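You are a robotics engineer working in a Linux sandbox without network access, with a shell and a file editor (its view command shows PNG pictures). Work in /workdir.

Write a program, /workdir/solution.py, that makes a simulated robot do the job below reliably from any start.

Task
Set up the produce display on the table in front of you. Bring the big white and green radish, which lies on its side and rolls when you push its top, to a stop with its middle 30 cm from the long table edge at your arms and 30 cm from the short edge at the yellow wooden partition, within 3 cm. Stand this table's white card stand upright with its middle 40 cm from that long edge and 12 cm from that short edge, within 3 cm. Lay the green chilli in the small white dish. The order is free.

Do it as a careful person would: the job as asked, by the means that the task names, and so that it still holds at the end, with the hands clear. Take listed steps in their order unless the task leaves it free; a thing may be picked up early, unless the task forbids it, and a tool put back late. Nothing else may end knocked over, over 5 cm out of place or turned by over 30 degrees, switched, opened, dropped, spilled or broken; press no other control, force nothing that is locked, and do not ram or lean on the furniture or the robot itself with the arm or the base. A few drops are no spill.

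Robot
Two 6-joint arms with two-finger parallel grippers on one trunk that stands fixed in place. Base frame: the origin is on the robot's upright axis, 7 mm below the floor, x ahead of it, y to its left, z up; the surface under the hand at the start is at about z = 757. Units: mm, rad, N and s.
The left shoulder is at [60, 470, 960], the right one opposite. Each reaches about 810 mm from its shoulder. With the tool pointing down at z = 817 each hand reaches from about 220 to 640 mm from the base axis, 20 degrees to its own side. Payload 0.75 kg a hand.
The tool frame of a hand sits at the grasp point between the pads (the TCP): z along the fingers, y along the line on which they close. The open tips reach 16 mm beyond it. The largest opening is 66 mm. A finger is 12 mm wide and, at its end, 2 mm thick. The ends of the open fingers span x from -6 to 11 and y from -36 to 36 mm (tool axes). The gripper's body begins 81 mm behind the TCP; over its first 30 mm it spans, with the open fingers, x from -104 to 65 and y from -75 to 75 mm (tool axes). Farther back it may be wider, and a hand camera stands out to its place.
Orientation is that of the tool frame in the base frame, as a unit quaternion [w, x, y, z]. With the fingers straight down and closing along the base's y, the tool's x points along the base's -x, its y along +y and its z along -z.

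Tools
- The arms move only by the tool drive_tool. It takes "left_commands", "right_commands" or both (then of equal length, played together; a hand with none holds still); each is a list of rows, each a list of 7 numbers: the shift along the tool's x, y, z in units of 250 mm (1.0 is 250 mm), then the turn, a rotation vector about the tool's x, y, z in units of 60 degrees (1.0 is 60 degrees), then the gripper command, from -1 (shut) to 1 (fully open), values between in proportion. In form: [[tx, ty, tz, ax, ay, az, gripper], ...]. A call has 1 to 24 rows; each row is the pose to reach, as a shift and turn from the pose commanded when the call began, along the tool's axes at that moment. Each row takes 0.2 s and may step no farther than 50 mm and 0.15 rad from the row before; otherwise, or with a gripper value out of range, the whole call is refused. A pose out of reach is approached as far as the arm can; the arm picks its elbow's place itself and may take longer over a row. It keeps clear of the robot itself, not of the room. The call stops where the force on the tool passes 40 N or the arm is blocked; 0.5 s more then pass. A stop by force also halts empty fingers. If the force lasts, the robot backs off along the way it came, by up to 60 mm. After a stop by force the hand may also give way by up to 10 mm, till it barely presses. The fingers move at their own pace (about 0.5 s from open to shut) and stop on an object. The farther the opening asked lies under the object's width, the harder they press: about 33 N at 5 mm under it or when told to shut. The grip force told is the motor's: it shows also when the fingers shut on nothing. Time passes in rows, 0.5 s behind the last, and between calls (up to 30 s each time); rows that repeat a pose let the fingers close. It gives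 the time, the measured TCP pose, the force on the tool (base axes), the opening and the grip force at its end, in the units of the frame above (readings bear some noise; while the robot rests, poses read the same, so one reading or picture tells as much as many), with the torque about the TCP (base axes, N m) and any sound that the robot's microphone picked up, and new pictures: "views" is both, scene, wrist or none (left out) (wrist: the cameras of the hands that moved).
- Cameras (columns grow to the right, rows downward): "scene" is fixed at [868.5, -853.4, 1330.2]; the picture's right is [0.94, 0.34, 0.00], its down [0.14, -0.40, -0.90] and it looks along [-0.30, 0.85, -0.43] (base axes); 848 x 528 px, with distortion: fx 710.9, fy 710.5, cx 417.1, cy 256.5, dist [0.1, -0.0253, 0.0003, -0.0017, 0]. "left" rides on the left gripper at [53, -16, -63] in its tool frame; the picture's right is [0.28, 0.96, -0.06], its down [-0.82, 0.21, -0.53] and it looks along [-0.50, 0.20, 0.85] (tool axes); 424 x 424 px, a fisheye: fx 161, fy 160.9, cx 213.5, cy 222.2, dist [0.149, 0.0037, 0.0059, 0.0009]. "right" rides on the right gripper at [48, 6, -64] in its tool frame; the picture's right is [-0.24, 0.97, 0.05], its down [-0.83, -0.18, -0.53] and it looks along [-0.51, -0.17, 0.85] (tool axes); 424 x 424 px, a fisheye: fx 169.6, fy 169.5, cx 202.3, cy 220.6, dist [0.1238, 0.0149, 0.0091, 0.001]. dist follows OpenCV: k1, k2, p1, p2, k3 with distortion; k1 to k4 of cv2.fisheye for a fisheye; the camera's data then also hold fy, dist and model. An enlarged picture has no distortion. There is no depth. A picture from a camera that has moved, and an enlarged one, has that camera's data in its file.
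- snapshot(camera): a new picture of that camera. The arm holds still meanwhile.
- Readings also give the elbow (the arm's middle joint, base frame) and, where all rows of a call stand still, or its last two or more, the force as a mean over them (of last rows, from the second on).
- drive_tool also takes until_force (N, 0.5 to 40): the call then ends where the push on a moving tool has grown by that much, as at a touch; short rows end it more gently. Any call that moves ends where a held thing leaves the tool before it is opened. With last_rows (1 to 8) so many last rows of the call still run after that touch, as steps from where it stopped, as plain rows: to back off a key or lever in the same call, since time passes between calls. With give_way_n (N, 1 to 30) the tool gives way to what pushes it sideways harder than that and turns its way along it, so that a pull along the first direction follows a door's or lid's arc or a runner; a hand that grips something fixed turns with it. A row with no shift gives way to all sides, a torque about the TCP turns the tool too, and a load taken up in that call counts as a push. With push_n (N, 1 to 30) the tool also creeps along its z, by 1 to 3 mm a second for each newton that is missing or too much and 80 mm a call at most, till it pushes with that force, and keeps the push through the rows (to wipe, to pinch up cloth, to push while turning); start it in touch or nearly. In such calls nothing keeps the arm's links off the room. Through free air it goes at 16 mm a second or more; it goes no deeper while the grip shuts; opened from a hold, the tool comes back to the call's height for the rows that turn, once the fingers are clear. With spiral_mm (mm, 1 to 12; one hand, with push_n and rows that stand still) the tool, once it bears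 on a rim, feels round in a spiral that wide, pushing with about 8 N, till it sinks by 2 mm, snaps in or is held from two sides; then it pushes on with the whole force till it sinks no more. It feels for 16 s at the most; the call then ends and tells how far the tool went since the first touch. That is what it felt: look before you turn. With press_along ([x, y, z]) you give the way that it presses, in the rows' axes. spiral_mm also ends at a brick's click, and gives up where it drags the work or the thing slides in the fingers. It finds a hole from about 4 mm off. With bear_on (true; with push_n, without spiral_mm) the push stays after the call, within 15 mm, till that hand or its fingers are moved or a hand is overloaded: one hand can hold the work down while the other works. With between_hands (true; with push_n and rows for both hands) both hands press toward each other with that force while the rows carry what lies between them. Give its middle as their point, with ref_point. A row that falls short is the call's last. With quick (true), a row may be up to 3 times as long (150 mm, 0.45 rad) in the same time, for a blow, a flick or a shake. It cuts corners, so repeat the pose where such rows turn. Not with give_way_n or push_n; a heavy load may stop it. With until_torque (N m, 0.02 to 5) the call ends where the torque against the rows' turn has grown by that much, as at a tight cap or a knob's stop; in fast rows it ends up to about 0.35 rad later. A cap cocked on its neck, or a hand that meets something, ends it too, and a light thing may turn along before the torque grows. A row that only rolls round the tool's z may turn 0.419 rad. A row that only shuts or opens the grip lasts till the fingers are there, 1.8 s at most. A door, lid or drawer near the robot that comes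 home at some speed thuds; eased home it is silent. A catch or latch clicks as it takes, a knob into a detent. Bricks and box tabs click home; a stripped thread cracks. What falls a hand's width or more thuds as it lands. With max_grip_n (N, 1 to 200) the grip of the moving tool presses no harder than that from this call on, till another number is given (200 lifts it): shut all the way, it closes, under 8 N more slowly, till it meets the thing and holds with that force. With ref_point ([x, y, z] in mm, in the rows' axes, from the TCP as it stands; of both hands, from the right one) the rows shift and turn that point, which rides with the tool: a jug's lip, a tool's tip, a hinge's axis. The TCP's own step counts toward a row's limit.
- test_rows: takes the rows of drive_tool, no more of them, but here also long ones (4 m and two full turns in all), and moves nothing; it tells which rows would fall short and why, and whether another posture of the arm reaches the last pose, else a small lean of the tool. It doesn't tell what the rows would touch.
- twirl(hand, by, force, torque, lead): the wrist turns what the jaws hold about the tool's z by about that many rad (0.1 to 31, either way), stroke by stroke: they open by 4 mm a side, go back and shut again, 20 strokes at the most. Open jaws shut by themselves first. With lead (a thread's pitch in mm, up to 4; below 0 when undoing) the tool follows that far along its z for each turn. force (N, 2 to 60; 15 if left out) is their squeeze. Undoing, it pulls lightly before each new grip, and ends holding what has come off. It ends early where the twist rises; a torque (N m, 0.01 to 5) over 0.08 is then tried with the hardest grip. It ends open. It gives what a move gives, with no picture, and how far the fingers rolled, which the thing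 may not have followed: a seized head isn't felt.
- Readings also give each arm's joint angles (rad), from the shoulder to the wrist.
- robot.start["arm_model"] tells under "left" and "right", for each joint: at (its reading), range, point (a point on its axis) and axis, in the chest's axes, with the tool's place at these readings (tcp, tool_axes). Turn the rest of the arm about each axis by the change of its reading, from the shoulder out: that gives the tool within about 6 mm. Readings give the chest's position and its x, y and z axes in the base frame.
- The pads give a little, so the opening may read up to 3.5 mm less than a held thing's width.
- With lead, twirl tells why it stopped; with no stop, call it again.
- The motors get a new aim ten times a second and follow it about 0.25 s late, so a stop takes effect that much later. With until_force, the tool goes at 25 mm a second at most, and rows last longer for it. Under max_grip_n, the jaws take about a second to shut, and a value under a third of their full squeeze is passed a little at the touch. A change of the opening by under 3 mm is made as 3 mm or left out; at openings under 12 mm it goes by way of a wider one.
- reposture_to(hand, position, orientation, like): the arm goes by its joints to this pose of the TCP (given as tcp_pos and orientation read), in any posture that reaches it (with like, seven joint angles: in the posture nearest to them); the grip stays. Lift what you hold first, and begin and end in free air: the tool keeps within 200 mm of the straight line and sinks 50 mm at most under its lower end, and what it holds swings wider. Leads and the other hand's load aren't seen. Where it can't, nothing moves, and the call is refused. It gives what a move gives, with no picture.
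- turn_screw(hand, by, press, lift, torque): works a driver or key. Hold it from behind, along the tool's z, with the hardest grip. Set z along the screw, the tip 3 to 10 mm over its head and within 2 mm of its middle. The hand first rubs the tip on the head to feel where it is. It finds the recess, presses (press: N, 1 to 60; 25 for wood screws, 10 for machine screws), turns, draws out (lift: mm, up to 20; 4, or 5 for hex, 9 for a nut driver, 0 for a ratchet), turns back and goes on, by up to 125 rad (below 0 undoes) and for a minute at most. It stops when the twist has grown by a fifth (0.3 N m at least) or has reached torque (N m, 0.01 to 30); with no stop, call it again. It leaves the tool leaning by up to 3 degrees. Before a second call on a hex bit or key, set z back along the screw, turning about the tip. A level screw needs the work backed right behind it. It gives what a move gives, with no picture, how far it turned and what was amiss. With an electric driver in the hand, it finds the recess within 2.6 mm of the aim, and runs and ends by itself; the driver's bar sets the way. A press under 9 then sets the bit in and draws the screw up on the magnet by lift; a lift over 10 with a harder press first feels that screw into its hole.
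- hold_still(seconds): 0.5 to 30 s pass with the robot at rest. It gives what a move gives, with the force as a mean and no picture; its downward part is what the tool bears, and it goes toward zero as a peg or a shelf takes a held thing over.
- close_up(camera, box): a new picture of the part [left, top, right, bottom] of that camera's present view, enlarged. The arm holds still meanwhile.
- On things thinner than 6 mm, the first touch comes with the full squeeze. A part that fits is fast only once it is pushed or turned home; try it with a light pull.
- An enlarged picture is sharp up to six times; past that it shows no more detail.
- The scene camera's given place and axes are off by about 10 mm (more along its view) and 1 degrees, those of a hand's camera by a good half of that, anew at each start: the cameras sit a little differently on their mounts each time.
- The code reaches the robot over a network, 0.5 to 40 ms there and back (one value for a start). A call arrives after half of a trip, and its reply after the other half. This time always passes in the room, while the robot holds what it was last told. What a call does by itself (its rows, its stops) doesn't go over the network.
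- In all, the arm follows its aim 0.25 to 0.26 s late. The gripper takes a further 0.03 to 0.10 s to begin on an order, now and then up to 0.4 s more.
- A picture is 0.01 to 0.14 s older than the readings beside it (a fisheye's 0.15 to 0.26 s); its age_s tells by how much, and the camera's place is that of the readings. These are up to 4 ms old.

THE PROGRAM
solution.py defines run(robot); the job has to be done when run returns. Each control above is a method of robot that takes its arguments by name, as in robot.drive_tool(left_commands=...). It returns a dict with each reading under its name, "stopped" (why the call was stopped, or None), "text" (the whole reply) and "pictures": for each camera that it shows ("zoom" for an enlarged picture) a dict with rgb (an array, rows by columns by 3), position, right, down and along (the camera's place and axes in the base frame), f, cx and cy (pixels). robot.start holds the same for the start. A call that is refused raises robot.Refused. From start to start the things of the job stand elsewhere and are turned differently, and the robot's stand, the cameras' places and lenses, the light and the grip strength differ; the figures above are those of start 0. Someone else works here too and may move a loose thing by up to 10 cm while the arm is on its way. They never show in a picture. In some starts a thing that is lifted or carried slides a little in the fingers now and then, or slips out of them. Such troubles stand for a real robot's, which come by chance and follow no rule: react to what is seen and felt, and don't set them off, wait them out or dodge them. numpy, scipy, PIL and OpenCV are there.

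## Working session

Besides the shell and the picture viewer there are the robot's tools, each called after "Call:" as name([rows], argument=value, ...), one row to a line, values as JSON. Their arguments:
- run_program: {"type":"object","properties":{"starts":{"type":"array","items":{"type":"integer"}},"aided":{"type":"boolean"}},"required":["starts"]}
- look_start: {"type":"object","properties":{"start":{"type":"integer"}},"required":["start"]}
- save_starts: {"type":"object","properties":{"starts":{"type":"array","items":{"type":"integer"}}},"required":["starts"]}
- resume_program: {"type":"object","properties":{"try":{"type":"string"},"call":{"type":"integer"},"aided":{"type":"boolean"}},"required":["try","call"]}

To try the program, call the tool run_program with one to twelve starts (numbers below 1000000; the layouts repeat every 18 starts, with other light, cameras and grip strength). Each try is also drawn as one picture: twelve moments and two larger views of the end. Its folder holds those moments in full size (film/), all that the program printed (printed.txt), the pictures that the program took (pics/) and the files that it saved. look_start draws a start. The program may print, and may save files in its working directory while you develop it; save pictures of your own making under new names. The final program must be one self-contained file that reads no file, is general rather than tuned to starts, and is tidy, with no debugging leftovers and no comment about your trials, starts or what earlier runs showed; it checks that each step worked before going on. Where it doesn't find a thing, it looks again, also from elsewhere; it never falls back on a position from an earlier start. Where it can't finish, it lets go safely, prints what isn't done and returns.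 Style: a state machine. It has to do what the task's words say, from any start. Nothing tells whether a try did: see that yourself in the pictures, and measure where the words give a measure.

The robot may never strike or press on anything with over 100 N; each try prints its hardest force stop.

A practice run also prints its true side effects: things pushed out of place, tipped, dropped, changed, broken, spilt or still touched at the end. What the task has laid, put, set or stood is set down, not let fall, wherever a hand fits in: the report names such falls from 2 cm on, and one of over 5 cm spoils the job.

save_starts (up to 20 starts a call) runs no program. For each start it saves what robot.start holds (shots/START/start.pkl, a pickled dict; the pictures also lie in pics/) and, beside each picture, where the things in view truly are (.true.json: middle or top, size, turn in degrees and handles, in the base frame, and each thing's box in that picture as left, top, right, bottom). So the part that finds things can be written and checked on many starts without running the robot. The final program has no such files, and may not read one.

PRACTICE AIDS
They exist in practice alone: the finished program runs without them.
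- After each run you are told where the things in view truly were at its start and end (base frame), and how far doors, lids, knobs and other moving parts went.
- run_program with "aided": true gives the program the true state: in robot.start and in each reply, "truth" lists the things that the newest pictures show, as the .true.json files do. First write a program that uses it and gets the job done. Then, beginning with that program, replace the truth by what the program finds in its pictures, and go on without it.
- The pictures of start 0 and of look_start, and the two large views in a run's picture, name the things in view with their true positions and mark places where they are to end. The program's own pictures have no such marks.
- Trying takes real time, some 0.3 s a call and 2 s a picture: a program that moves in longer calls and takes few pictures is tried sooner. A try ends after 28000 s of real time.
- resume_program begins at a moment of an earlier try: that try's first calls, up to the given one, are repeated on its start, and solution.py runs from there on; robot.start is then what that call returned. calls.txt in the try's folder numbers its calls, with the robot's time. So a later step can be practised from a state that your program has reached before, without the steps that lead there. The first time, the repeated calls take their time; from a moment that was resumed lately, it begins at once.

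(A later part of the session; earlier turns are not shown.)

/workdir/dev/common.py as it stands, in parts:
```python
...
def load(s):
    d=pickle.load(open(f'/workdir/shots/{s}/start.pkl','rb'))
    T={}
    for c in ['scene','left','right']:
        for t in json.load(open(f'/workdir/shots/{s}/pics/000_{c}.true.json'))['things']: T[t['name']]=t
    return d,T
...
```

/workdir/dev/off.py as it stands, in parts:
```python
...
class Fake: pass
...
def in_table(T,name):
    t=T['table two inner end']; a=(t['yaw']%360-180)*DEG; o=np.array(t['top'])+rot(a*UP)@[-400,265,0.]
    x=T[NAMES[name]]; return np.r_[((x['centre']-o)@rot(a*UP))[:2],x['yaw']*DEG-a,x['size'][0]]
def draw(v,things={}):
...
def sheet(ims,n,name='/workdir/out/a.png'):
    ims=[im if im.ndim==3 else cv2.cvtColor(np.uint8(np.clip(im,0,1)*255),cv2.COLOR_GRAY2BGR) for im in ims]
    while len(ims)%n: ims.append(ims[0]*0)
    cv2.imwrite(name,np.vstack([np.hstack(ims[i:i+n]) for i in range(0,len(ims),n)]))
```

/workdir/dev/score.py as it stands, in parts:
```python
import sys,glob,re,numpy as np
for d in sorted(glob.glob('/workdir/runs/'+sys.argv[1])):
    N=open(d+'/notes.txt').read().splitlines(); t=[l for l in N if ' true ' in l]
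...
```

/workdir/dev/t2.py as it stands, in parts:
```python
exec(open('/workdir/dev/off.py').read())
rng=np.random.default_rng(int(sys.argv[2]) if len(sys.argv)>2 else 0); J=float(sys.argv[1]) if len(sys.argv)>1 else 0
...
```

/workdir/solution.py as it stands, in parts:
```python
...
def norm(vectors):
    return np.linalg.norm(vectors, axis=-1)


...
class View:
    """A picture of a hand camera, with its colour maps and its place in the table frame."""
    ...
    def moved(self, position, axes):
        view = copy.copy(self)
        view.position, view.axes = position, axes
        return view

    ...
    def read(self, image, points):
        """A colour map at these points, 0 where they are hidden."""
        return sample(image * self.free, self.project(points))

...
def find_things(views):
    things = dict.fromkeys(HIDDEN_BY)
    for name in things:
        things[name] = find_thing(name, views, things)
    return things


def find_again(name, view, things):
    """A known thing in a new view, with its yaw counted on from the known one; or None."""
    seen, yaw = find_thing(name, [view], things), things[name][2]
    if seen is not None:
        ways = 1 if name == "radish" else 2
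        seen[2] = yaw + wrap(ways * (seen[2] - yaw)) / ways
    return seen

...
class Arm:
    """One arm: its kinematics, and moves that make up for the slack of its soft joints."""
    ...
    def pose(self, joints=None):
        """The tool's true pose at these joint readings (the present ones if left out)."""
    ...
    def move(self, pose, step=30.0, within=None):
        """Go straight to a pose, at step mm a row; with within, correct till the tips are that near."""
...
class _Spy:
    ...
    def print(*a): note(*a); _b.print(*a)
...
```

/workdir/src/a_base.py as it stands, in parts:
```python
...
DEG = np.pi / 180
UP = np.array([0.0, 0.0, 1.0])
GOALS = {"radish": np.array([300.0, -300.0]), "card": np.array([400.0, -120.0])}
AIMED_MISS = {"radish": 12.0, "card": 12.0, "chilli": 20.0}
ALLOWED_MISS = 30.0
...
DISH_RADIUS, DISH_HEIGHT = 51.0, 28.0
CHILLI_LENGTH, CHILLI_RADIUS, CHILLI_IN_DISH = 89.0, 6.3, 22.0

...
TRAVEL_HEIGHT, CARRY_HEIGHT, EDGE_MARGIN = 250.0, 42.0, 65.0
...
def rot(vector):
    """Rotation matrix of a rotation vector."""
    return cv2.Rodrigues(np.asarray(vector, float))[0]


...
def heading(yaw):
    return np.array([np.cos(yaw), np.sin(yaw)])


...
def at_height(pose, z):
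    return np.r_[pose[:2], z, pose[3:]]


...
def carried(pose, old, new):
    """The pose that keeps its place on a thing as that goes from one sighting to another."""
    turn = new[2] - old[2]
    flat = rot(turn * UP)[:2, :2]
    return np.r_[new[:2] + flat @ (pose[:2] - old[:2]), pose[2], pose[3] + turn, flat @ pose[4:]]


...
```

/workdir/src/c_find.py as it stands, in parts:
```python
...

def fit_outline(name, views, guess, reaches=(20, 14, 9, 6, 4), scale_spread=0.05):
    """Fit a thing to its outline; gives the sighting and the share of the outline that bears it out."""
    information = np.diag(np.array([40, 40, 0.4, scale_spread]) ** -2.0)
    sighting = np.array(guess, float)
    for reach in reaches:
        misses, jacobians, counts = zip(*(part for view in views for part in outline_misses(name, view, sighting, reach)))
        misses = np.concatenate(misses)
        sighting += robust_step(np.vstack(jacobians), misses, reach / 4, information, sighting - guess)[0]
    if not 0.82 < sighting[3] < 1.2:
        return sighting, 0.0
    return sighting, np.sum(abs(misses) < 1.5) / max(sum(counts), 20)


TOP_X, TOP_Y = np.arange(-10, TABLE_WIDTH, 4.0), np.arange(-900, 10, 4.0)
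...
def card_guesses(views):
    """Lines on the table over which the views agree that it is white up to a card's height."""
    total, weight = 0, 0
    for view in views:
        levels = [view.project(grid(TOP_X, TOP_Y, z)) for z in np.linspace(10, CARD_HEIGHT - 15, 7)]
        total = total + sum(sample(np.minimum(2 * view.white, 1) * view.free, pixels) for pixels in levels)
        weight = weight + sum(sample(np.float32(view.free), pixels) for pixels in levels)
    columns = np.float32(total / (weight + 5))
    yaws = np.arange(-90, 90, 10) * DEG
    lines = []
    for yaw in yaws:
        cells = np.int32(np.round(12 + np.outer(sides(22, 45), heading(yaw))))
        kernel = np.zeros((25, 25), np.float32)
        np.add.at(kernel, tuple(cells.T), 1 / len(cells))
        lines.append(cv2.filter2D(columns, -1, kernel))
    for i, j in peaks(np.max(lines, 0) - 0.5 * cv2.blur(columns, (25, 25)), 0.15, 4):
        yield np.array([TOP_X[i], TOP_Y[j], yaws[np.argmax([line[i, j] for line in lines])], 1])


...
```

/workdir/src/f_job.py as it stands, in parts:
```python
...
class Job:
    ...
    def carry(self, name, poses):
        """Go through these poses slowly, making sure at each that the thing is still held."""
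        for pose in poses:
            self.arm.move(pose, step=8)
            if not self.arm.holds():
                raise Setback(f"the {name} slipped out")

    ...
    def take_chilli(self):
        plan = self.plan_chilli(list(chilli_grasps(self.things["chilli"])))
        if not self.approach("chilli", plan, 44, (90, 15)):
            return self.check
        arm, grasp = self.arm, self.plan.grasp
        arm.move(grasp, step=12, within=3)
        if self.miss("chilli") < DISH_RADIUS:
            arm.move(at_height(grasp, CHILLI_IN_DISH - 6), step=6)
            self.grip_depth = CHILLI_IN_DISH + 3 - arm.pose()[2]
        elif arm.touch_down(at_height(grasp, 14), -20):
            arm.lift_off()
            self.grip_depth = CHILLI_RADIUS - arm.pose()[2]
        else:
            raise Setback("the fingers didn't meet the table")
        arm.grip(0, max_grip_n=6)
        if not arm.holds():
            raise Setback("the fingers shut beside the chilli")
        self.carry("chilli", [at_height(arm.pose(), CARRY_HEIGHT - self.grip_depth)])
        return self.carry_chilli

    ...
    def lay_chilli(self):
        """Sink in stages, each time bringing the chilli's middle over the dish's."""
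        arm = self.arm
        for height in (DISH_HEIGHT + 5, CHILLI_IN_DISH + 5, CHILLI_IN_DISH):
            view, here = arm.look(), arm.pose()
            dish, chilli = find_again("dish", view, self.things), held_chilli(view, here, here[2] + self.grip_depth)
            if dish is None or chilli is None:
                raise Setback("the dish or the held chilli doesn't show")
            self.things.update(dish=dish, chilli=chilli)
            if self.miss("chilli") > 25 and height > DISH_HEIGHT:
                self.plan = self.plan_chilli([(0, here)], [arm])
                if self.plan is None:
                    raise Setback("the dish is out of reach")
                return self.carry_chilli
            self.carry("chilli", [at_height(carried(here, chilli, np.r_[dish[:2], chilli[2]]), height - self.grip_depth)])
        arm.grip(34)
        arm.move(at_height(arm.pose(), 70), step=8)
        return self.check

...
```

View /workdir/out/a.png

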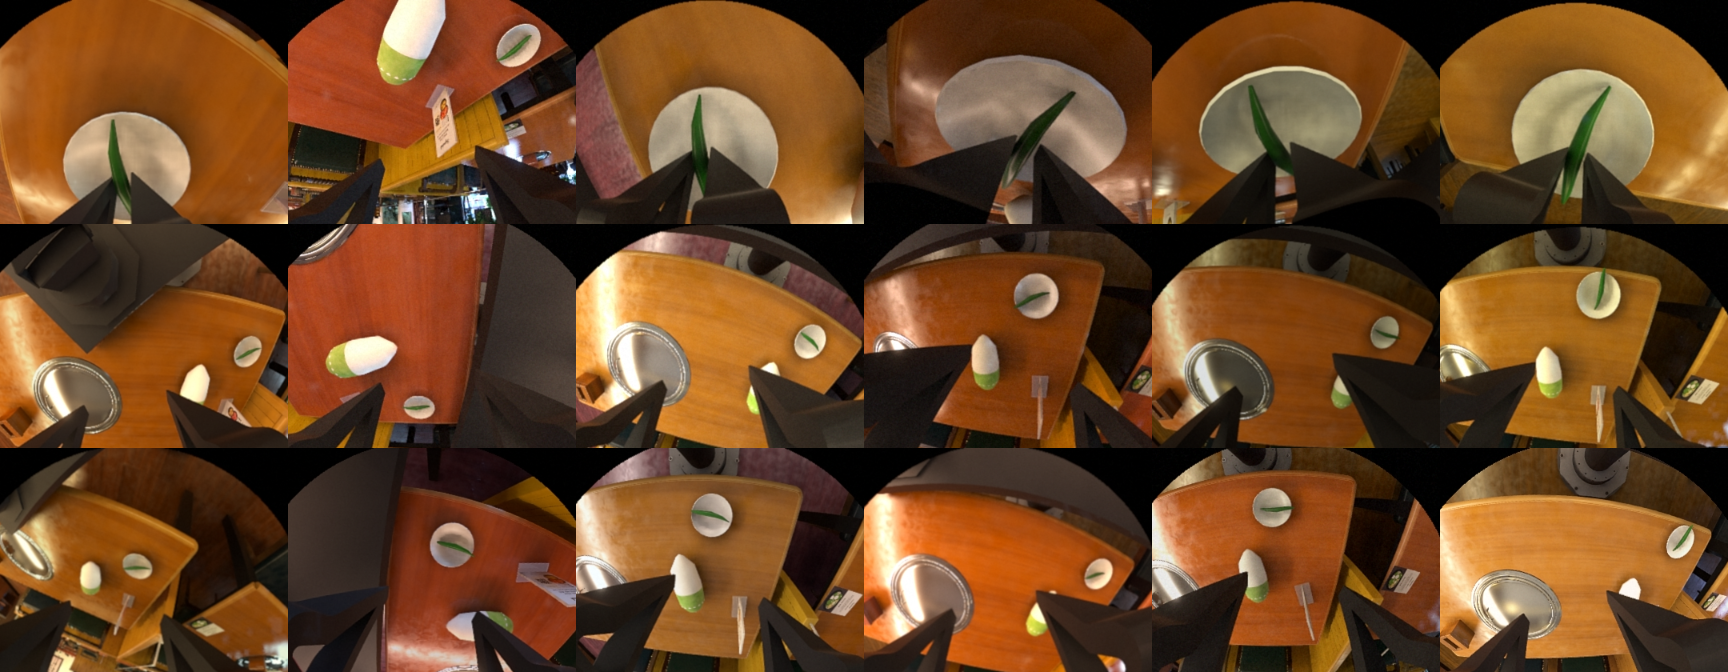

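```bash
cd /workdir && cat > dev/collect.py <<'E'
# replays runs through their own programs and stores the inputs of each search
import sys,pickle,glob,os,numpy as np,io,contextlib
for d in sorted(glob.glob('/workdir/runs/'+sys.argv[1])):
    if os.path.exists(d+'/finds.pkl') or not os.path.exists(d+'/log.pkl'): continue
    G={}; exec(open(d+'/solution.py').read().split('# ---- development wrapper')[0],G)
    L=pickle.load(open(d+'/log.pkl','rb')); F=[]
    class Done(BaseException): pass
    class R:
        start=L[0][2]; i=0; T={t['name']:t for t in L[0][2].get('truth') or []}
        class Refused(Exception): pass
        def drive_tool(s,**k):
            s.i+=1
            if s.i>len(L)-1: raise Done
            for t in L[s.i][2].get('truth') or []: s.T[t['name']]=t
            return L[s.i][2]
    r=R(); pk=lambda v:dict(lens=v.lens,position=v.position,axes=v.axes,side=v.arm.side,mount=v.arm.mount,width=v.w)
    vi=G['View'].__init__
    def init(s,arm,p): vi(s,arm,p); s.w=arm.width
    G['View'].__init__=init
    f1,f2=G['find_things'],G['find_again']
    def a(views,*x): F.append((r.i,'all',[pk(v) for v in views],None,dict(r.T))); return f1(views,*x)
    def b(name,view,things): F.append((r.i,name,[pk(view)],dict(things),dict(r.T))); return f2(name,view,things)
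    G['find_things'],G['find_again']=a,b
    try:
        with contextlib.redirect_stdout(io.StringIO()): G['Job'](r).run()
    except Done: pass
    pickle.dump(F,open(d+'/finds.pkl','wb'))
E
cat >> dev/off.py <<'E'
def finds(run):
    for i,name,vs,things,T in pickle.load(open(run+'/finds.pkl','rb')):
        V=[]
        for v in vs:
            a=Fake(); a.joints=None; a.mount=v['mount']; a.width=v['width']; a.side=v['side']
            V.append(View(a,v['lens']).moved(v['position'],v['axes']))
        yield i,name,V,things,T
E
cat > dev/t3.py <<'E'
exec(open('/workdir/dev/off.py').read())
_fo=fit_outline; S=[]
def fit_outline(name,*a,**k):
    r=_fo(name,*a,**k); S.append((name,*r)); return r
for run in sorted(glob.glob('/workdir/runs/'+sys.argv[1])):
    R={}
    for i,name,V,things,T in finds(run):
        S.clear(); th=find_things(V) if name=='all' else {name:find_again(name,V[0],things)}
        for n,s in th.items():
            g=in_table(T,n)[:2]-[6.5,3.5] if T else s
            if g is None: print('   ',run[-8:],i,name,n,'NONE'); continue
            good=max([x[2] for x in S if x[0]==n and norm(x[1][:2]-g[:2])<15],default=0); bad=max([x[2] for x in S if x[0]==n and norm(x[1][:2]-g[:2])>=15],default=0)
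            e=999 if s is None else norm(s[:2]-g[:2])
            if e>11: print('   ',run[-8:],i,name,n,round(e),round(good,2),round(bad,2))
            R.setdefault((n[:2].upper() if name=='all' else n[:2]),[]).append((good,bad,e))
    print(run[-8:],*[f"{k} {min(x[0] for x in v):.2f}/{max(x[1] for x in v):.2f} e{max(x[2] for x in v):.0f} |".replace('0.00/0.00 ','') for k,v in R.items()])
E
(python3 dev/collect.py '01[01]_start1*' & python3 dev/collect.py '01[01]_start[02-9]*'; wait); (python3 dev/t3.py '01[01]_start1*' >/tmp/a.txt & python3 dev/t3.py '01[01]_start[02-9]*' > /tmp/b.txt; wait); cat /tmp/a.txt /tmp/b.txt; df -h /workdir | tail -1; du -sh runs
```

```text
0_start0 RA 0.97/0.18 e3 | DI 1.00/0.34 e2 | CA 0.77/0.30 e3 | CH e9 | ra 0.93/0.00 e7 | ca 0.75/0.44 e5 | ch e9 | di 1.00/0.37 e5 |
0_start5 RA 0.97/0.00 e1 | DI 1.00/0.31 e1 | CA 0.79/0.26 e4 | CH e4 | ra 0.98/0.00 e1 | ca 0.80/0.44 e6 | ch e3 | di 0.98/0.16 e5 |
0_start8 RA 0.97/0.25 e2 | DI 0.99/0.31 e2 | CA 0.81/0.34 e2 | CH e7 | ra 0.92/0.00 e1 | ca 0.73/0.46 e5 | ch e4 | di 1.00/0.30 e3 |
/dev/vda        252G  2.6G   79G   4% /
1.1G	runsTraceback (most recent call last):
  File "/workdir/dev/collect.py", line 25, in <module>
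    with contextlib.redirect_stdout(io.StringIO()): G['Job'](r).run()
                                                    ~~~~~~~~~~~~~~~^^
  File "<string>", line 975, in run
  File "<string>", line 1155, in take_chilli
  File "<string>", line 1048, in approach
  File "<string>", line 860, in look
  File "<string>", line 856, in picture
KeyError: 'left'
Traceback (most recent call last):
  File "/workdir/dev/collect.py", line 25, in <module>
    with contextlib.redirect_stdout(io.StringIO()): G['Job'](r).run()
                                                    ~~~~~~~~~~~~~~~^^
  File "<string>", line 975, in run
  File "<string>", line 1155, in take_chilli
  File "<string>", line 1048, in approach
  File "<string>", line 860, in look
  File "<string>", line 856, in picture
KeyError: 'right'
Traceback (most recent call last):
  File "/workdir/dev/t3.py", line 7, in <module>
    for i,name,V,things,T in finds(run):
                             ~~~~~^^^^^
  File "<string>", line 40, in finds
FileNotFoundError: [Errno 2] No such file or directory: '/workdir/runs/011_start1/finds.pkl'
Traceback (most recent call last):
  File "/workdir/dev/t3.py", line 7, in <module>
    for i,name,V,things,T in finds(run):
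                             ~~~~~^^^^^
  File "<string>", line 40, in finds
FileNotFoundError: [Errno 2] No such file or directory: '/workdir/runs/011_start2/finds.pkl'
```

```bash
cd /workdir && sed -i 's/except Done: pass/except (Done,KeyError) as e: print(d[-8:],r.i,len(L))/' dev/collect.py && (python3 dev/collect.py '01[01]_start1*' & python3 dev/collect.py '01[01]_start[02-9]*'; wait); (python3 dev/t3.py '011_start1*' >/tmp/a.txt & python3 dev/t3.py '011_start[02-9]*' > /tmp/b.txt; wait); cat /tmp/a.txt /tmp/b.txt; cut -c1-170 runs/011_start1/notes.txt | sed -n 19,26p; sed -n 108,116p runs/011_start1/calls.txt | cut -c1-150
```

```text
1_start1 159 203
_start10 116 204
1_start2 113 211
1_start1 RA 0.97/0.00 e2 | DI 1.00/0.32 e4 | CA 0.74/0.26 e2 | CH e4 | ra 0.92/0.00 e6 | ca 0.75/0.43 e6 | ch e4 |
_start10 RA 0.97/0.11 e1 | DI 1.00/0.30 e2 | CA 0.80/0.38 e2 | CH e5 | ra 0.95/0.00 e2 | ca 0.77/0.50 e3 | ch e3 |
_start11 RA 0.96/0.00 e1 | DI 0.99/0.38 e1 | CA 0.77/0.40 e2 | CH e7 | ra 0.96/0.26 e3 | ca 0.79/0.47 e5 | ch e1 | di 1.00/0.29 e1 |
_start13 RA 0.92/0.25 e2 | DI 0.99/0.33 e1 | CA 0.67/0.37 e3 | CH e9 | ra 0.95/0.00 e3 | ca 0.73/0.45 e5 | ch e5 | di 0.99/0.00 e4 |
_start16 RA 0.91/0.15 e2 | DI 1.00/0.36 e2 | CA 0.84/0.38 e2 | CH e6 | ra 0.96/0.09 e5 | ca 0.79/0.59 e6 | ch e4 | di 1.00/0.15 e4 |
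_start17 RA 0.97/0.23 e2 | DI 0.94/0.27 e2 | CA 0.80/0.36 e2 | CH e7 | ra 0.95/0.00 e3 | ca 0.75/0.43 e1 | ch e6 | di 0.98/0.00 e3 |
1_start2 RA 0.97/0.15 e2 | DI 1.00/0.39 e2 | CA 0.78/0.37 e3 | CH e10 | ra 0.95/0.00 e1 | ca 0.76/0.46 e6 |
1_start3 RA 0.93/0.31 e3 | DI 1.00/0.32 e3 | CA 0.76/0.40 e2 | CH e8 | ra 0.94/0.17 e4 | ca 0.73/0.40 e4 | ch e1 | di 1.00/0.29 e7 |
1_start4 RA 0.93/0.25 e1 | DI 1.00/0.34 e3 | CA 0.77/0.26 e2 | CH e4 | ra 0.93/0.00 e4 | ca 0.73/0.51 e2 | ch e5 | di 0.90/0.28 e5 |
1_start6 RA 0.97/0.16 e2 | DI 1.00/0.42 e5 | CA 0.75/0.38 e2 | CH e7 | ra 0.92/0.19 e6 | ca 0.73/0.47 e6 | ch e5 | di 0.98/0.40 e2 |
    1_start7 109 all card 999 0.39 0.29
    1_start7 163 all card 999 0.4 0.3
    1_start7 163 all chilli 11 0 0
    1_start7 226 all card 999 0.39 0.3
    1_start7 226 all chilli 16 0 0
1_start7 RA 0.84/0.23 e4 | DI 0.93/0.30 e6 | CA 0.39/0.30 e999 | CH e16 | ra 0.92/0.47 e7 | ca 0.73/0.43 e2 | ch e10 | di 1.00/0.33 e5 |
1_start9 RA 0.91/0.00 e2 | DI 1.00/0.31 e2 | CA 0.72/0.36 e3 | CH e4 | ra 0.93/0.00 e1 | ca 0.73/0.46 e2 | ch e3 | di 0.99/0.36 e2 |
[95 162s] > check
[105 179s]     {'radish': [299, -298, 3, 102], 'dish': [70, -167, -1, 107], 'card': [405, -120, 4, 103], 'chilli': [115, -634, 60, 100]}
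[105 179s]     true {'radish': [306, -294, 41, 3, 0], ' stand': [411, -114, 93, 4, 0], 'chilli': [121, -628, 6, 59, 0], 'e dish': [76, -160, 14, 148, 0]}
[105 179s] > take_chilli
[130 208s]     {'radish': [299, -298, 3, 102], 'dish': [70, -167, -1, 107], 'card': [405, -120, 4, 103], 'chilli': [115, -634, 60, 100]}
[130 208s]     true {'radish': [306, -294, 41, 3, 0], ' stand': [411, -114, 93, 4, 0], 'chilli': [117, -625, 41, 60, 1], 'e dish': [76, -160, 14, 148, 0]}
[130 208s] > carry_chilli
[137 221s]     {'radish': [299, -298, 3, 102], 'dish': [70, -167, -1, 107], 'card': [405, -120, 4, 103], 'chilli': [115, -634, 60, 100]}
108 186.3 s drive_tool
109 187.8 s drive_tool
110 188.6 s drive_tool
111 189.8 s drive_tool
112 191.4 s drive_tool
113 192.1 s drive_tool
114 192.9 s drive_tool
115 193.6 s drive_tool
116 194.4 s drive_tool
```

```bash
cd /workdir && cat > dev/show.py <<'E'
exec(open('/workdir/dev/off.py').read())
run=glob.glob('/workdir/runs/'+sys.argv[1])[0]; m=sys.argv[3] if len(sys.argv)>3 else 'white'
_fo=fit_outline
def fit_outline(name,v,g,*a,**k):
    r=_fo(name,v,g,*a,**k); print(name,g*[1,1,57.3,100],r[0]*[1,1,57.3,100],round(r[1],2)); return r
A=[];B=[]
for i,name,V,things,T in finds(run):
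    if str(i) in sys.argv[2].split(','):
        th=find_things(V) if name=='all' else {name:find_again(name,V[0],things)}
        if T: print('true',{n:(in_table(T,n)-[6.5,3.5,0,0])*[1,1,57.3,1] for n in th})
        print(th); A+=[draw(v,th) for v in V]; B+=[getattr(v,m)*v.free for v in V]
sheet(A+B,min(4,len(A)))
E
python3 dev/show.py 011_start7 109
```

```text
radish [ 314.3 -301.     6.   100. ] [ 290.2 -302.9   10.2  112.5] 0.86
radish [ 283.2 -284.2   36.   100. ] [ 290.1 -302.9   10.2  112.6] 0.86
radish [ 312.3 -341.2  -18.   100. ] [ 325.1 -354.6   -4.4  100.6] 0.06
radish [ 314.3 -289.     6.   100. ] [ 290.1 -302.9   10.1  112.6] 0.86
dish [ 150. -116.    0.  100.] [ 151.9 -113.9   -4.9  102. ] 1.0
dish [ 146. -636.    0.  100.] [ 146. -636.    0.  100.] 0.0
dish [ 186. -416.    0.  100.] [ 177.4 -428.7   -5.2   96.2] 0.05
dish [ 390. -124.    0.  100.] [ 386.  -112.9    4.2   97.1] 0.3
dish [ 526. -900.    0.  100.] [ 512.6 -914.    -0.3  100.2] 0.1
card [ 414. -128.   40.  100.] [ 406.7 -130.2   33.5   95.5] 0.39
card [ 358. -132.   60.  100.] [ 360.5 -126.9   57.6  104.2] 0.24
card [ 366. -552.  -10.  100.] [ 381.7 -561.1  -20.3   98.9] 0.22
card [ 310. -568.   30.  100.] [ 295.4 -575.7   34.5  105.6] 0.29
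true {'radish': array([ 293.8, -303.6,   10. ,  195. ]), 'dish': array([ 156.9, -111.6,  -60. ,  101. ]), 'card': array([ 404. , -118.9,   18. ,   99. ]), 'chilli': array([ 142.2, -521.6,   37. ,   87. ])}
{'radish': array([ 290.1, -302.9,    0.2,    1.1]), 'dish': array([ 151.9, -113.9,   -0.1,    1. ]), 'card': None, 'chilli': array([ 137.3, -523. ,    0.7,    1. ])}
```

View /workdir/out/a.png

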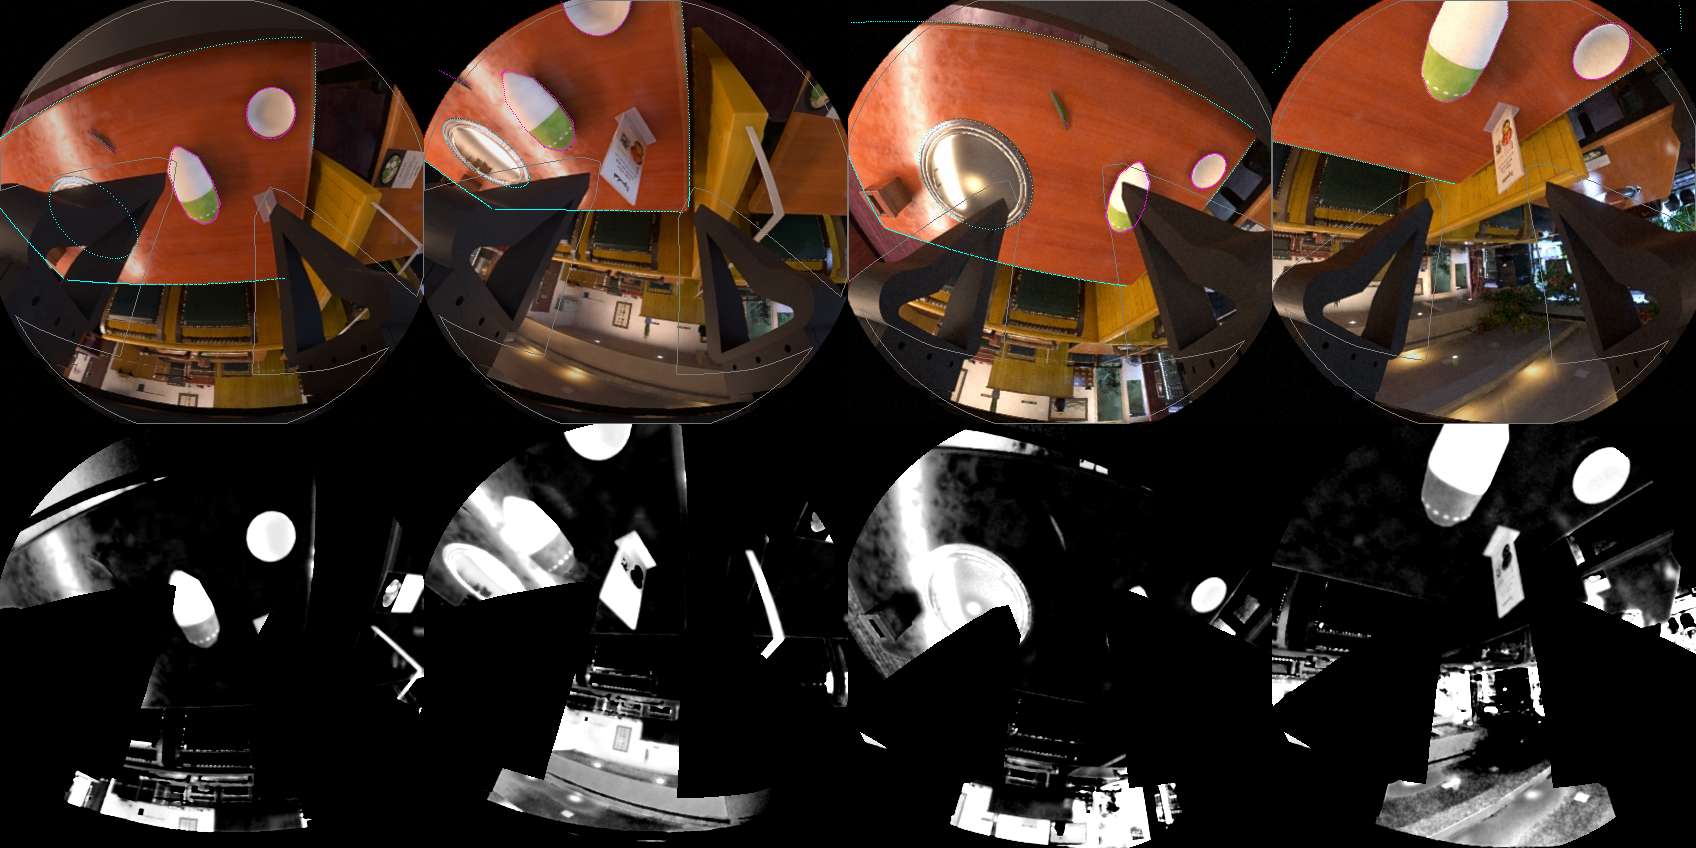

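```bash
cd /workdir && cat > dev/ed.py <<'E'
class Ed:
    def __init__(s,f): s.p='/workdir/'+f; s.s=open(s.p).read()
    def rep(s,a,b):
        assert s.s.count(a)==1,(s.s.count(a),a); s.s=s.s.replace(a,b); open(s.p,'w').write(s.s)
    def block(s,a,b,new):
        i=s.s.index(a); j=s.s.index(b,i) if b else len(s.s); s.s=s.s[:i]+new+s.s[j:]; open(s.p,'w').write(s.s)
E
python3 - <<'E'
exec(open('/workdir/dev/ed.py').read())
e=Ed('src/c_find.py')
e.rep('''        yield np.array([TOP_X[i], TOP_Y[j], yaws[np.argmax([line[i, j] for line in lines])], 1])
''','''        for turn in (0, 20 * DEG, -20 * DEG):
            yield np.array([TOP_X[i], TOP_Y[j], yaws[np.argmax([line[i, j] for line in lines])] + turn, 1])
''')
e.rep("reaches=(20, 14, 9, 6, 4)","reaches=(20, 20, 14, 9, 6, 4)")
e=Ed('src/a_base.py')
e.rep('"chilli": 20.0','"chilli": 26.0'); e.rep("89.0, 6.3, 22.0","89.0, 6.3, 26.0")
e=Ed('src/f_job.py')
e.rep('''"""Sink in stages, each time bringing the chilli's middle over the dish's."""''','''"""Sink in stages, aiming a little past the dish's middle so that the near end reaches its bottom."""''')
e.rep("(DISH_HEIGHT + 5, CHILLI_IN_DISH + 5, CHILLI_IN_DISH)","(CARRY_HEIGHT - 5, CHILLI_IN_DISH + 2)")
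e.rep('''> 25 and height > DISH_HEIGHT:''','''> 25:''')
e.rep('''            self.carry("chilli", [at_height(carried(here, chilli, np.r_[dish[:2], chilli[2]]), height - self.grip_depth)])
''','''            end = np.r_[dish[:2] + 9 * heading(here[3]), here[3]]
            self.carry("chilli", [at_height(carried(here, chilli, end), height - self.grip_depth)])
''')
e.rep('''            arm.move(at_height(grasp, CHILLI_IN_DISH - 6), step=6)
            self.grip_depth = CHILLI_IN_DISH + 3 - arm.pose()[2]''','''            arm.move(at_height(grasp, CHILLI_IN_DISH - 6), step=6)
            self.grip_depth = CHILLI_IN_DISH - arm.pose()[2]''')
E
cat > dev/hook.py <<'E'


# ---- development wrapper
import pickle as _pk, builtins as _b, traceback as _tb, time as _time, sys as _sys
_run = run
_NM = {'radish': 'r', 'card stand': 'c', 'side dish': 'd', 'green chilli': 'h'}
class _Spy:
    def __init__(s, robot):
        s._r = robot; s.start = robot.start; s.Refused = robot.Refused; s.n = 0; s.truth = {}; s.t = 0; s._t(robot.start)
    def _t(s, r):
        s.t = r.get('t', s.t)
        for t in r.get('truth') or []: s.truth[t['name']] = t
    def __getattr__(s, n):
        def f(**k):
            r = getattr(s._r, n)(**k); s.n += 1; s._t(r); return r
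        return f
def run(robot):
    global print, find_things, find_again
    spy = _Spy(robot); f = open('notes.txt', 'w'); tr = open('trace.txt', 'w'); F = []
    def note(*a):
        for g in (f, tr): _b.print(f'[{spy.n} {spy.t:.0f}s]', *a, file=g, flush=True)
    def print(*a): note(*a); _b.print(*a)
    np.set_printoptions(precision=1, suppress=True, linewidth=200)
    def true():
        if not spy.truth: return {}
        t = spy.truth['table two inner end']; a0 = (t['yaw'] % 360 - 180); o0 = np.array(t['top']) + rot(a0*DEG*UP) @ [-400, 265, 0.]
        return {_NM[k]: [*((v['centre'] - o0) @ rot(a0*DEG*UP)).round().astype(int).tolist(), int(v['yaw'] - a0), v['tilt']] for k, v in spy.truth.items() if k in _NM}
    def wrapm(n):
        o = getattr(Job, n)
        def g(self, *a, **k):
            note('>', n)
            try: return o(self, *a, **k)
            finally:
                if n in ('check', 'lay_chilli', 'calibrate'):
                    note('   ', {k[:2]: (v*[1,1,57.3,100]).round().astype(int).tolist() for k, v in self.things.items() if v is not None})
                    if spy.truth: note('    true', true())
        g.__name__ = n
        setattr(Job, n, g)
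    for n in ('calibrate', 'check', 'straddle_radish', 'slide_radish', 'take_card', 'stand_card', 'take_chilli', 'carry_chilli', 'lay_chilli', 'pass_chilli', 'let_go'):
        wrapm(n)
    on = Arm._note; last = {}
    def _note(s, rep):
        on(s, rep)
        if spy.n:
            fr = _sys._getframe(2); p = s.pose(); c = s.pose(s.commanded)
            o = [spy.n, s.side[0], fr.f_back.f_code.co_name[:9] + '/' + fr.f_code.co_name[:7], p[:3], 'cmd', (c-p)[:3].round().astype(int), 'Fz', s.lift_force, 'w', s.width]
            if 'poses' in fr.f_locals: o += ['err', (p - fr.f_locals['poses'][-1])[:3]]
            T = true(); o += [f'{k}{v}' for k, v in T.items() if last.get(k) != v]; last.update(T)
            o += [f'{k}: {v}' for k, v in rep.items() if 'sound' in k or (k == 'stopped' and v)]
            _b.print(*o, file=tr, flush=True)
    Arm._note = _note
    vi = View.__init__
    def init(s, arm, p): vi(s, arm, p); s.w = arm.width
    View.__init__ = init
    pk = lambda v: dict(lens=v.lens, position=v.position, axes=v.axes, side=v.arm.side, mount=v.arm.mount, width=v.w)
    f1, f2 = find_things, find_again
    def find_things(views, *x): F.append((spy.n, 'all', [pk(v) for v in views], None, dict(spy.truth))); return f1(views, *x)
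    def find_again(name, view, things): F.append((spy.n, name, [pk(view)], dict(things), dict(spy.truth))); return f2(name, view, things)
    if '_fault' in globals(): _fault(note)
    t0 = _time.process_time()
    try: _run(spy)
    except Exception:
        note(_tb.format_exc()); raise
    finally:
        note('cpu', _time.process_time() - t0)
        _pk.dump(F, open('finds.pkl', 'wb'))
E
python3 dev/t3.py 011_start7; cat src/*.py dev/hook.py > solution.py && python3 -c "import solution"
```

```text
    1_start7 163 all chilli 11 0 0
    1_start7 226 all chilli 16 0 0
1_start7 RA 0.84/0.33 e4 | DI 0.93/0.31 e6 | CA 0.68/0.33 e4 | CH e16 | ra 0.91/0.44 e7 | ca 0.73/0.56 e2 | ch e10 | di 1.00/0.36 e5 |
```

Call:
run_program(starts=[100,101,102,103,104,105,106,107,108,109,110,111])

```text
start 100: the program ran to its end; ended at 364 s after 220 calls; force stops 0; side effects: none; picture: runs/012_start100/film.png
truly, at the start (base frame, mm): radish middle [452.0, 30.0, 787.0], turned 2.0 degrees; table two inner end top [622.0, 138.0, 745.0], turned -178.0 degrees; card stand middle [594.0, 320.0, 834.0], turned 8.0 degrees; green chilli middle [416.0, -162.0, 751.0], turned -46.0 degrees; side dish middle [313.0, 184.0, 759.0], turned -161.0 degrees
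truly, at the end (base frame, mm): radish middle [524.0, 105.0, 787.0], turned 1.0 degrees; table two inner end top [622.0, 138.0, 745.0], turned -178.0 degrees; card stand middle [627.0, 286.0, 834.0], turned 7.0 degrees; green chilli middle [326.0, 184.0, 771.0], turned -2.0 degrees; side dish middle [313.0, 184.0, 759.0], turned -161.0 degrees
Done: the radish is 7 mm from its place.
Done: the card is 2 mm from its place.
Done: the chilli is 12 mm from its place.

start 101: the program ran to its end; ended at 272 s after 162 calls; force stops 0; side effects: none; picture: runs/012_start101/film.png
truly, at the start (base frame, mm): radish middle [365.0, -58.0, 798.0], turned 7.0 degrees; table two inner end top [636.0, 75.0, 753.0], turned 177.0 degrees; card stand middle [698.0, 243.0, 842.0], turned 3.0 degrees; green chilli middle [484.0, -171.0, 759.0], turned 156.0 degrees; side dish middle [343.0, 124.0, 767.0], turned 136.0 degrees
truly, at the end (base frame, mm): radish middle [538.0, 49.0, 798.0], turned 8.0 degrees; table two inner end top [636.0, 75.0, 753.0], turned 177.0 degrees; card stand middle [653.0, 225.0, 842.0], turned 3.0 degrees; green chilli middle [338.0, 113.0, 779.0], turned 75.0 degrees; side dish middle [343.0, 124.0, 767.0], turned 135.0 degrees
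Done: the radish is 4 mm from its place.
Done: the card is 1 mm from its place.
Done: the chilli is 19 mm from its place.

start 102: the program ran to its end; ended at 330 s after 208 calls; force stops 0; side effects: none; picture: runs/012_start102/film.png
truly, at the start (base frame, mm): radish middle [375.0, 84.0, 789.0], turned 23.0 degrees; table two inner end top [618.0, 153.0, 747.0], turned -173.0 degrees; card stand middle [681.0, 305.0, 840.0], turned 13.0 degrees; green chilli middle [343.0, -137.0, 753.0], turned -163.0 degrees; side dish middle [336.0, 292.0, 761.0], turned -155.0 degrees
truly, at the end (base frame, mm): radish middle [525.0, 110.0, 789.0], turned 22.0 degrees; table two inner end top [618.0, 153.0, 747.0], turned -173.0 degrees; card stand middle [607.0, 301.0, 840.0], turned 12.0 degrees; green chilli middle [346.0, 291.0, 772.0], turned 175.0 degrees; side dish middle [336.0, 292.0, 761.0], turned -155.0 degrees
Done: the radish is 4 mm from its place.
Done: the card is 1 mm from its place.
Done: the chilli is 14 mm from its place.

start 103: the program ran to its end; ended at 279 s after 169 calls; force stops 0; side effects: none; picture: runs/012_start103/film.png
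truly, at the start (base frame, mm): radish middle [364.0, 3.0, 799.0], turned -6.0 degrees; table two inner end top [599.0, -3.0, 756.0], turned 174.0 degrees; card stand middle [620.0, 104.0, 849.0], turned 0.0 degrees; green chilli middle [278.0, -143.0, 763.0], turned 115.0 degrees; side dish middle [323.0, 127.0, 771.0], turned 131.0 degrees
truly, at the end (base frame, mm): radish middle [500.0, -26.0, 799.0], turned -5.0 degrees; table two inner end top [599.0, -3.0, 756.0], turned 174.0 degrees; card stand middle [620.0, 144.0, 849.0], turned -2.0 degrees; green chilli middle [332.0, 107.0, 783.0], turned 115.0 degrees; side dish middle [326.0, 123.0, 771.0], turned 131.0 degrees
Done: the radish is 4 mm from its place.
Done: the card is 2 mm from its place.
Done: the chilli is 21 mm from its place.

start 104: the program ran to its end; ended at 327 s after 203 calls; force stops 0; side effects: none; picture: runs/012_start104/film.png
truly, at the start (base frame, mm): radish middle [375.0, 43.0, 782.0], turned 4.0 degrees; table two inner end top [567.0, 82.0, 741.0], turned -176.0 degrees; card stand middle [568.0, 198.0, 828.0], turned 10.0 degrees; green chilli middle [433.0, -149.0, 748.0], turned 118.0 degrees; side dish middle [311.0, 224.0, 755.0], turned 160.0 degrees
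truly, at the end (base frame, mm): radish middle [478.0, 47.0, 782.0], turned 4.0 degrees; table two inner end top [567.0, 82.0, 741.0], turned -176.0 degrees; card stand middle [568.0, 231.0, 828.0], turned 9.0 degrees; green chilli middle [321.0, 222.0, 767.0], turned 180.0 degrees; side dish middle [311.0, 224.0, 755.0], turned 160.0 degrees; laminated card middle [456.0, 648.0, 741.0], turned -1.0 degrees
Done: the radish is 3 mm from its place.
Done: the card is 2 mm from its place.
Done: the chilli is 20 mm from its place.

start 105: the program ran to its end; ended at 261 s after 159 calls; force stops 0; side effects: none; picture: runs/012_start105/film.png
truly, at the start (base frame, mm): radish middle [424.0, -46.0, 789.0], turned -3.0 degrees; table two inner end top [581.0, 33.0, 743.0], turned 177.0 degrees; card stand middle [601.0, 228.0, 833.0], turned 3.0 degrees; green chilli middle [336.0, -184.0, 749.0], turned 147.0 degrees; side dish middle [312.0, 117.0, 756.0], turned -98.0 degrees
truly, at the end (base frame, mm): radish middle [485.0, 11.0, 789.0], turned -3.0 degrees; table two inner end top [581.0, 33.0, 743.0], turned 177.0 degrees; card stand middle [600.0, 181.0, 833.0], turned 2.0 degrees; green chilli middle [303.0, 110.0, 768.0], turned -136.0 degrees; side dish middle [313.0, 120.0, 756.0], turned -98.0 degrees; laminated card middle [537.0, 607.0, 743.0], turned -8.0 degrees
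lay_chilli: the dish or the held chilli doesn't show
Done: the radish is 6 mm from its place.
Done: the card is 5 mm from its place.
Done: the chilli is 15 mm from its place.

start 106: the program ran to its end; ended at 273 s after 158 calls; force stops 0; side effects: none; picture: runs/012_start106/film.png
truly, at the start (base frame, mm): radish middle [383.0, -11.0, 789.0], turned 2.0 degrees; table two inner end top [640.0, 94.0, 746.0], turned 178.0 degrees; card stand middle [759.0, 297.0, 836.0], turned 17.0 degrees; green chilli middle [325.0, -255.0, 753.0], turned -87.0 degrees; side dish middle [345.0, 137.0, 760.0], turned -36.0 degrees
truly, at the end (base frame, mm): radish middle [543.0, 67.0, 789.0], turned 1.0 degrees; table two inner end top [640.0, 94.0, 746.0], turned 178.0 degrees; card stand middle [653.0, 243.0, 836.0], turned 15.0 degrees; green chilli middle [349.0, 147.0, 771.0], turned -106.0 degrees; side dish middle [345.0, 137.0, 760.0], turned -36.0 degrees
Done: the radish is 3 mm from its place.
Done: the card is 0 mm from its place.
Done: the chilli is 17 mm from its place.

start 107: the program ran to its end; ended at 331 s after 205 calls; force stops 0; side effects: none; picture: runs/012_start107/film.png
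truly, at the start (base frame, mm): radish middle [388.0, 203.0, 800.0], turned -19.0 degrees; table two inner end top [693.0, 168.0, 757.0], turned 173.0 degrees; card stand middle [747.0, 314.0, 847.0], turned -1.0 degrees; green chilli middle [399.0, -105.0, 763.0], turned 22.0 degrees; side dish middle [403.0, 397.0, 771.0], turned -98.0 degrees
truly, at the end (base frame, mm): radish middle [594.0, 149.0, 800.0], turned -19.0 degrees; table two inner end top [693.0, 168.0, 757.0], turned 173.0 degrees; card stand middle [720.0, 315.0, 847.0], turned -1.0 degrees; green chilli middle [413.0, 396.0, 782.0], turned 5.0 degrees; side dish middle [403.0, 397.0, 771.0], turned -97.0 degrees
Done: the radish is 4 mm from its place.
Done: the card is 3 mm from its place.
Done: the chilli is 9 mm from its place.

start 108: the program ran to its end; ended at 323 s after 200 calls; force stops 0; side effects: none; picture: runs/012_start108/film.png
truly, at the start (base frame, mm): radish middle [486.0, 0.0, 797.0], turned 0.0 degrees; table two inner end top [653.0, 70.0, 757.0], turned -180.0 degrees; card stand middle [701.0, 283.0, 849.0], turned 6.0 degrees; green chilli middle [334.0, -313.0, 763.0], turned -4.0 degrees; side dish middle [360.0, 193.0, 770.0], turned 143.0 degrees
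truly, at the end (base frame, mm): radish middle [559.0, 38.0, 797.0], turned 0.0 degrees; table two inner end top [653.0, 70.0, 757.0], turned -180.0 degrees; card stand middle [661.0, 217.0, 849.0], turned 6.0 degrees; green chilli middle [370.0, 194.0, 782.0], turned 0.0 degrees; side dish middle [360.0, 193.0, 770.0], turned 143.0 degrees
Done: the radish is 3 mm from its place.
Done: the card is 3 mm from its place.
Done: the chilli is 10 mm from its place.

start 109: the program ran to its end; ended at 331 s after 198 calls; force stops 0; side effects: none; picture: runs/012_start109/film.png
truly, at the start (base frame, mm): radish middle [422.0, 65.0, 787.0], turned 7.0 degrees; table two inner end top [677.0, 111.0, 746.0], turned -177.0 degrees; card stand middle [687.0, 321.0, 839.0], turned 9.0 degrees; green chilli middle [417.0, -266.0, 752.0], turned 62.0 degrees; side dish middle [348.0, 199.0, 760.0], turned 151.0 degrees
truly, at the end (base frame, mm): radish middle [581.0, 79.0, 787.0], turned 8.0 degrees; table two inner end top [677.0, 111.0, 746.0], turned -177.0 degrees; card stand middle [674.0, 262.0, 839.0], turned 8.0 degrees; green chilli middle [337.0, 199.0, 772.0], turned 1.0 degrees; side dish middle [348.0, 199.0, 760.0], turned 151.0 degrees
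Done: the radish is 4 mm from its place.
Done: the card is 1 mm from its place.
Done: the chilli is 21 mm from its place.

start 110: the program ran to its end; ended at 336 s after 212 calls; force stops 0; side effects: none; picture: runs/012_start110/film.png
truly, at the start (base frame, mm): radish middle [399.0, 29.0, 793.0], turned -4.0 degrees; table two inner end top [595.0, 175.0, 752.0], turned -175.0 degrees; card stand middle [683.0, 330.0, 844.0], turned 2.0 degrees; green chilli middle [373.0, -209.0, 758.0], turned -62.0 degrees; side dish middle [319.0, 241.0, 765.0], turned -49.0 degrees
truly, at the end (base frame, mm): radish middle [504.0, 137.0, 793.0], turned -5.0 degrees; table two inner end top [595.0, 175.0, 752.0], turned -175.0 degrees; card stand middle [588.0, 323.0, 844.0], turned 1.0 degrees; green chilli middle [331.0, 242.0, 776.0], turned -2.0 degrees; side dish middle [319.0, 241.0, 765.0], turned -49.0 degrees
Done: the radish is 2 mm from its place.
Done: the card is 3 mm from its place.
Done: the chilli is 10 mm from its place.

start 111: the program ran to its end; ended at 283 s after 161 calls; force stops 0; side effects: none; picture: runs/012_start111/film.png
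truly, at the start (base frame, mm): radish middle [421.0, -346.0, 801.0], turned -42.0 degrees; table two inner end top [577.0, -481.0, 758.0], turned 138.0 degrees; card stand middle [681.0, -413.0, 848.0], turned -36.0 degrees; green chilli middle [323.0, -584.0, 764.0], turned 80.0 degrees; side dish middle [481.0, -221.0, 772.0], turned -112.0 degrees
truly, at the end (base frame, mm): radish middle [484.0, -441.0, 801.0], turned -40.0 degrees; table two inner end top [577.0, -481.0, 758.0], turned 138.0 degrees; card stand middle [684.0, -371.0, 848.0], turned -36.0 degrees; green chilli middle [480.0, -231.0, 783.0], turned 74.0 degrees; side dish middle [481.0, -221.0, 772.0], turned -112.0 degrees
Done: the radish is 3 mm from its place.
Done: the card is 3 mm from its place.
Done: the chilli is 16 mm from its place.
```

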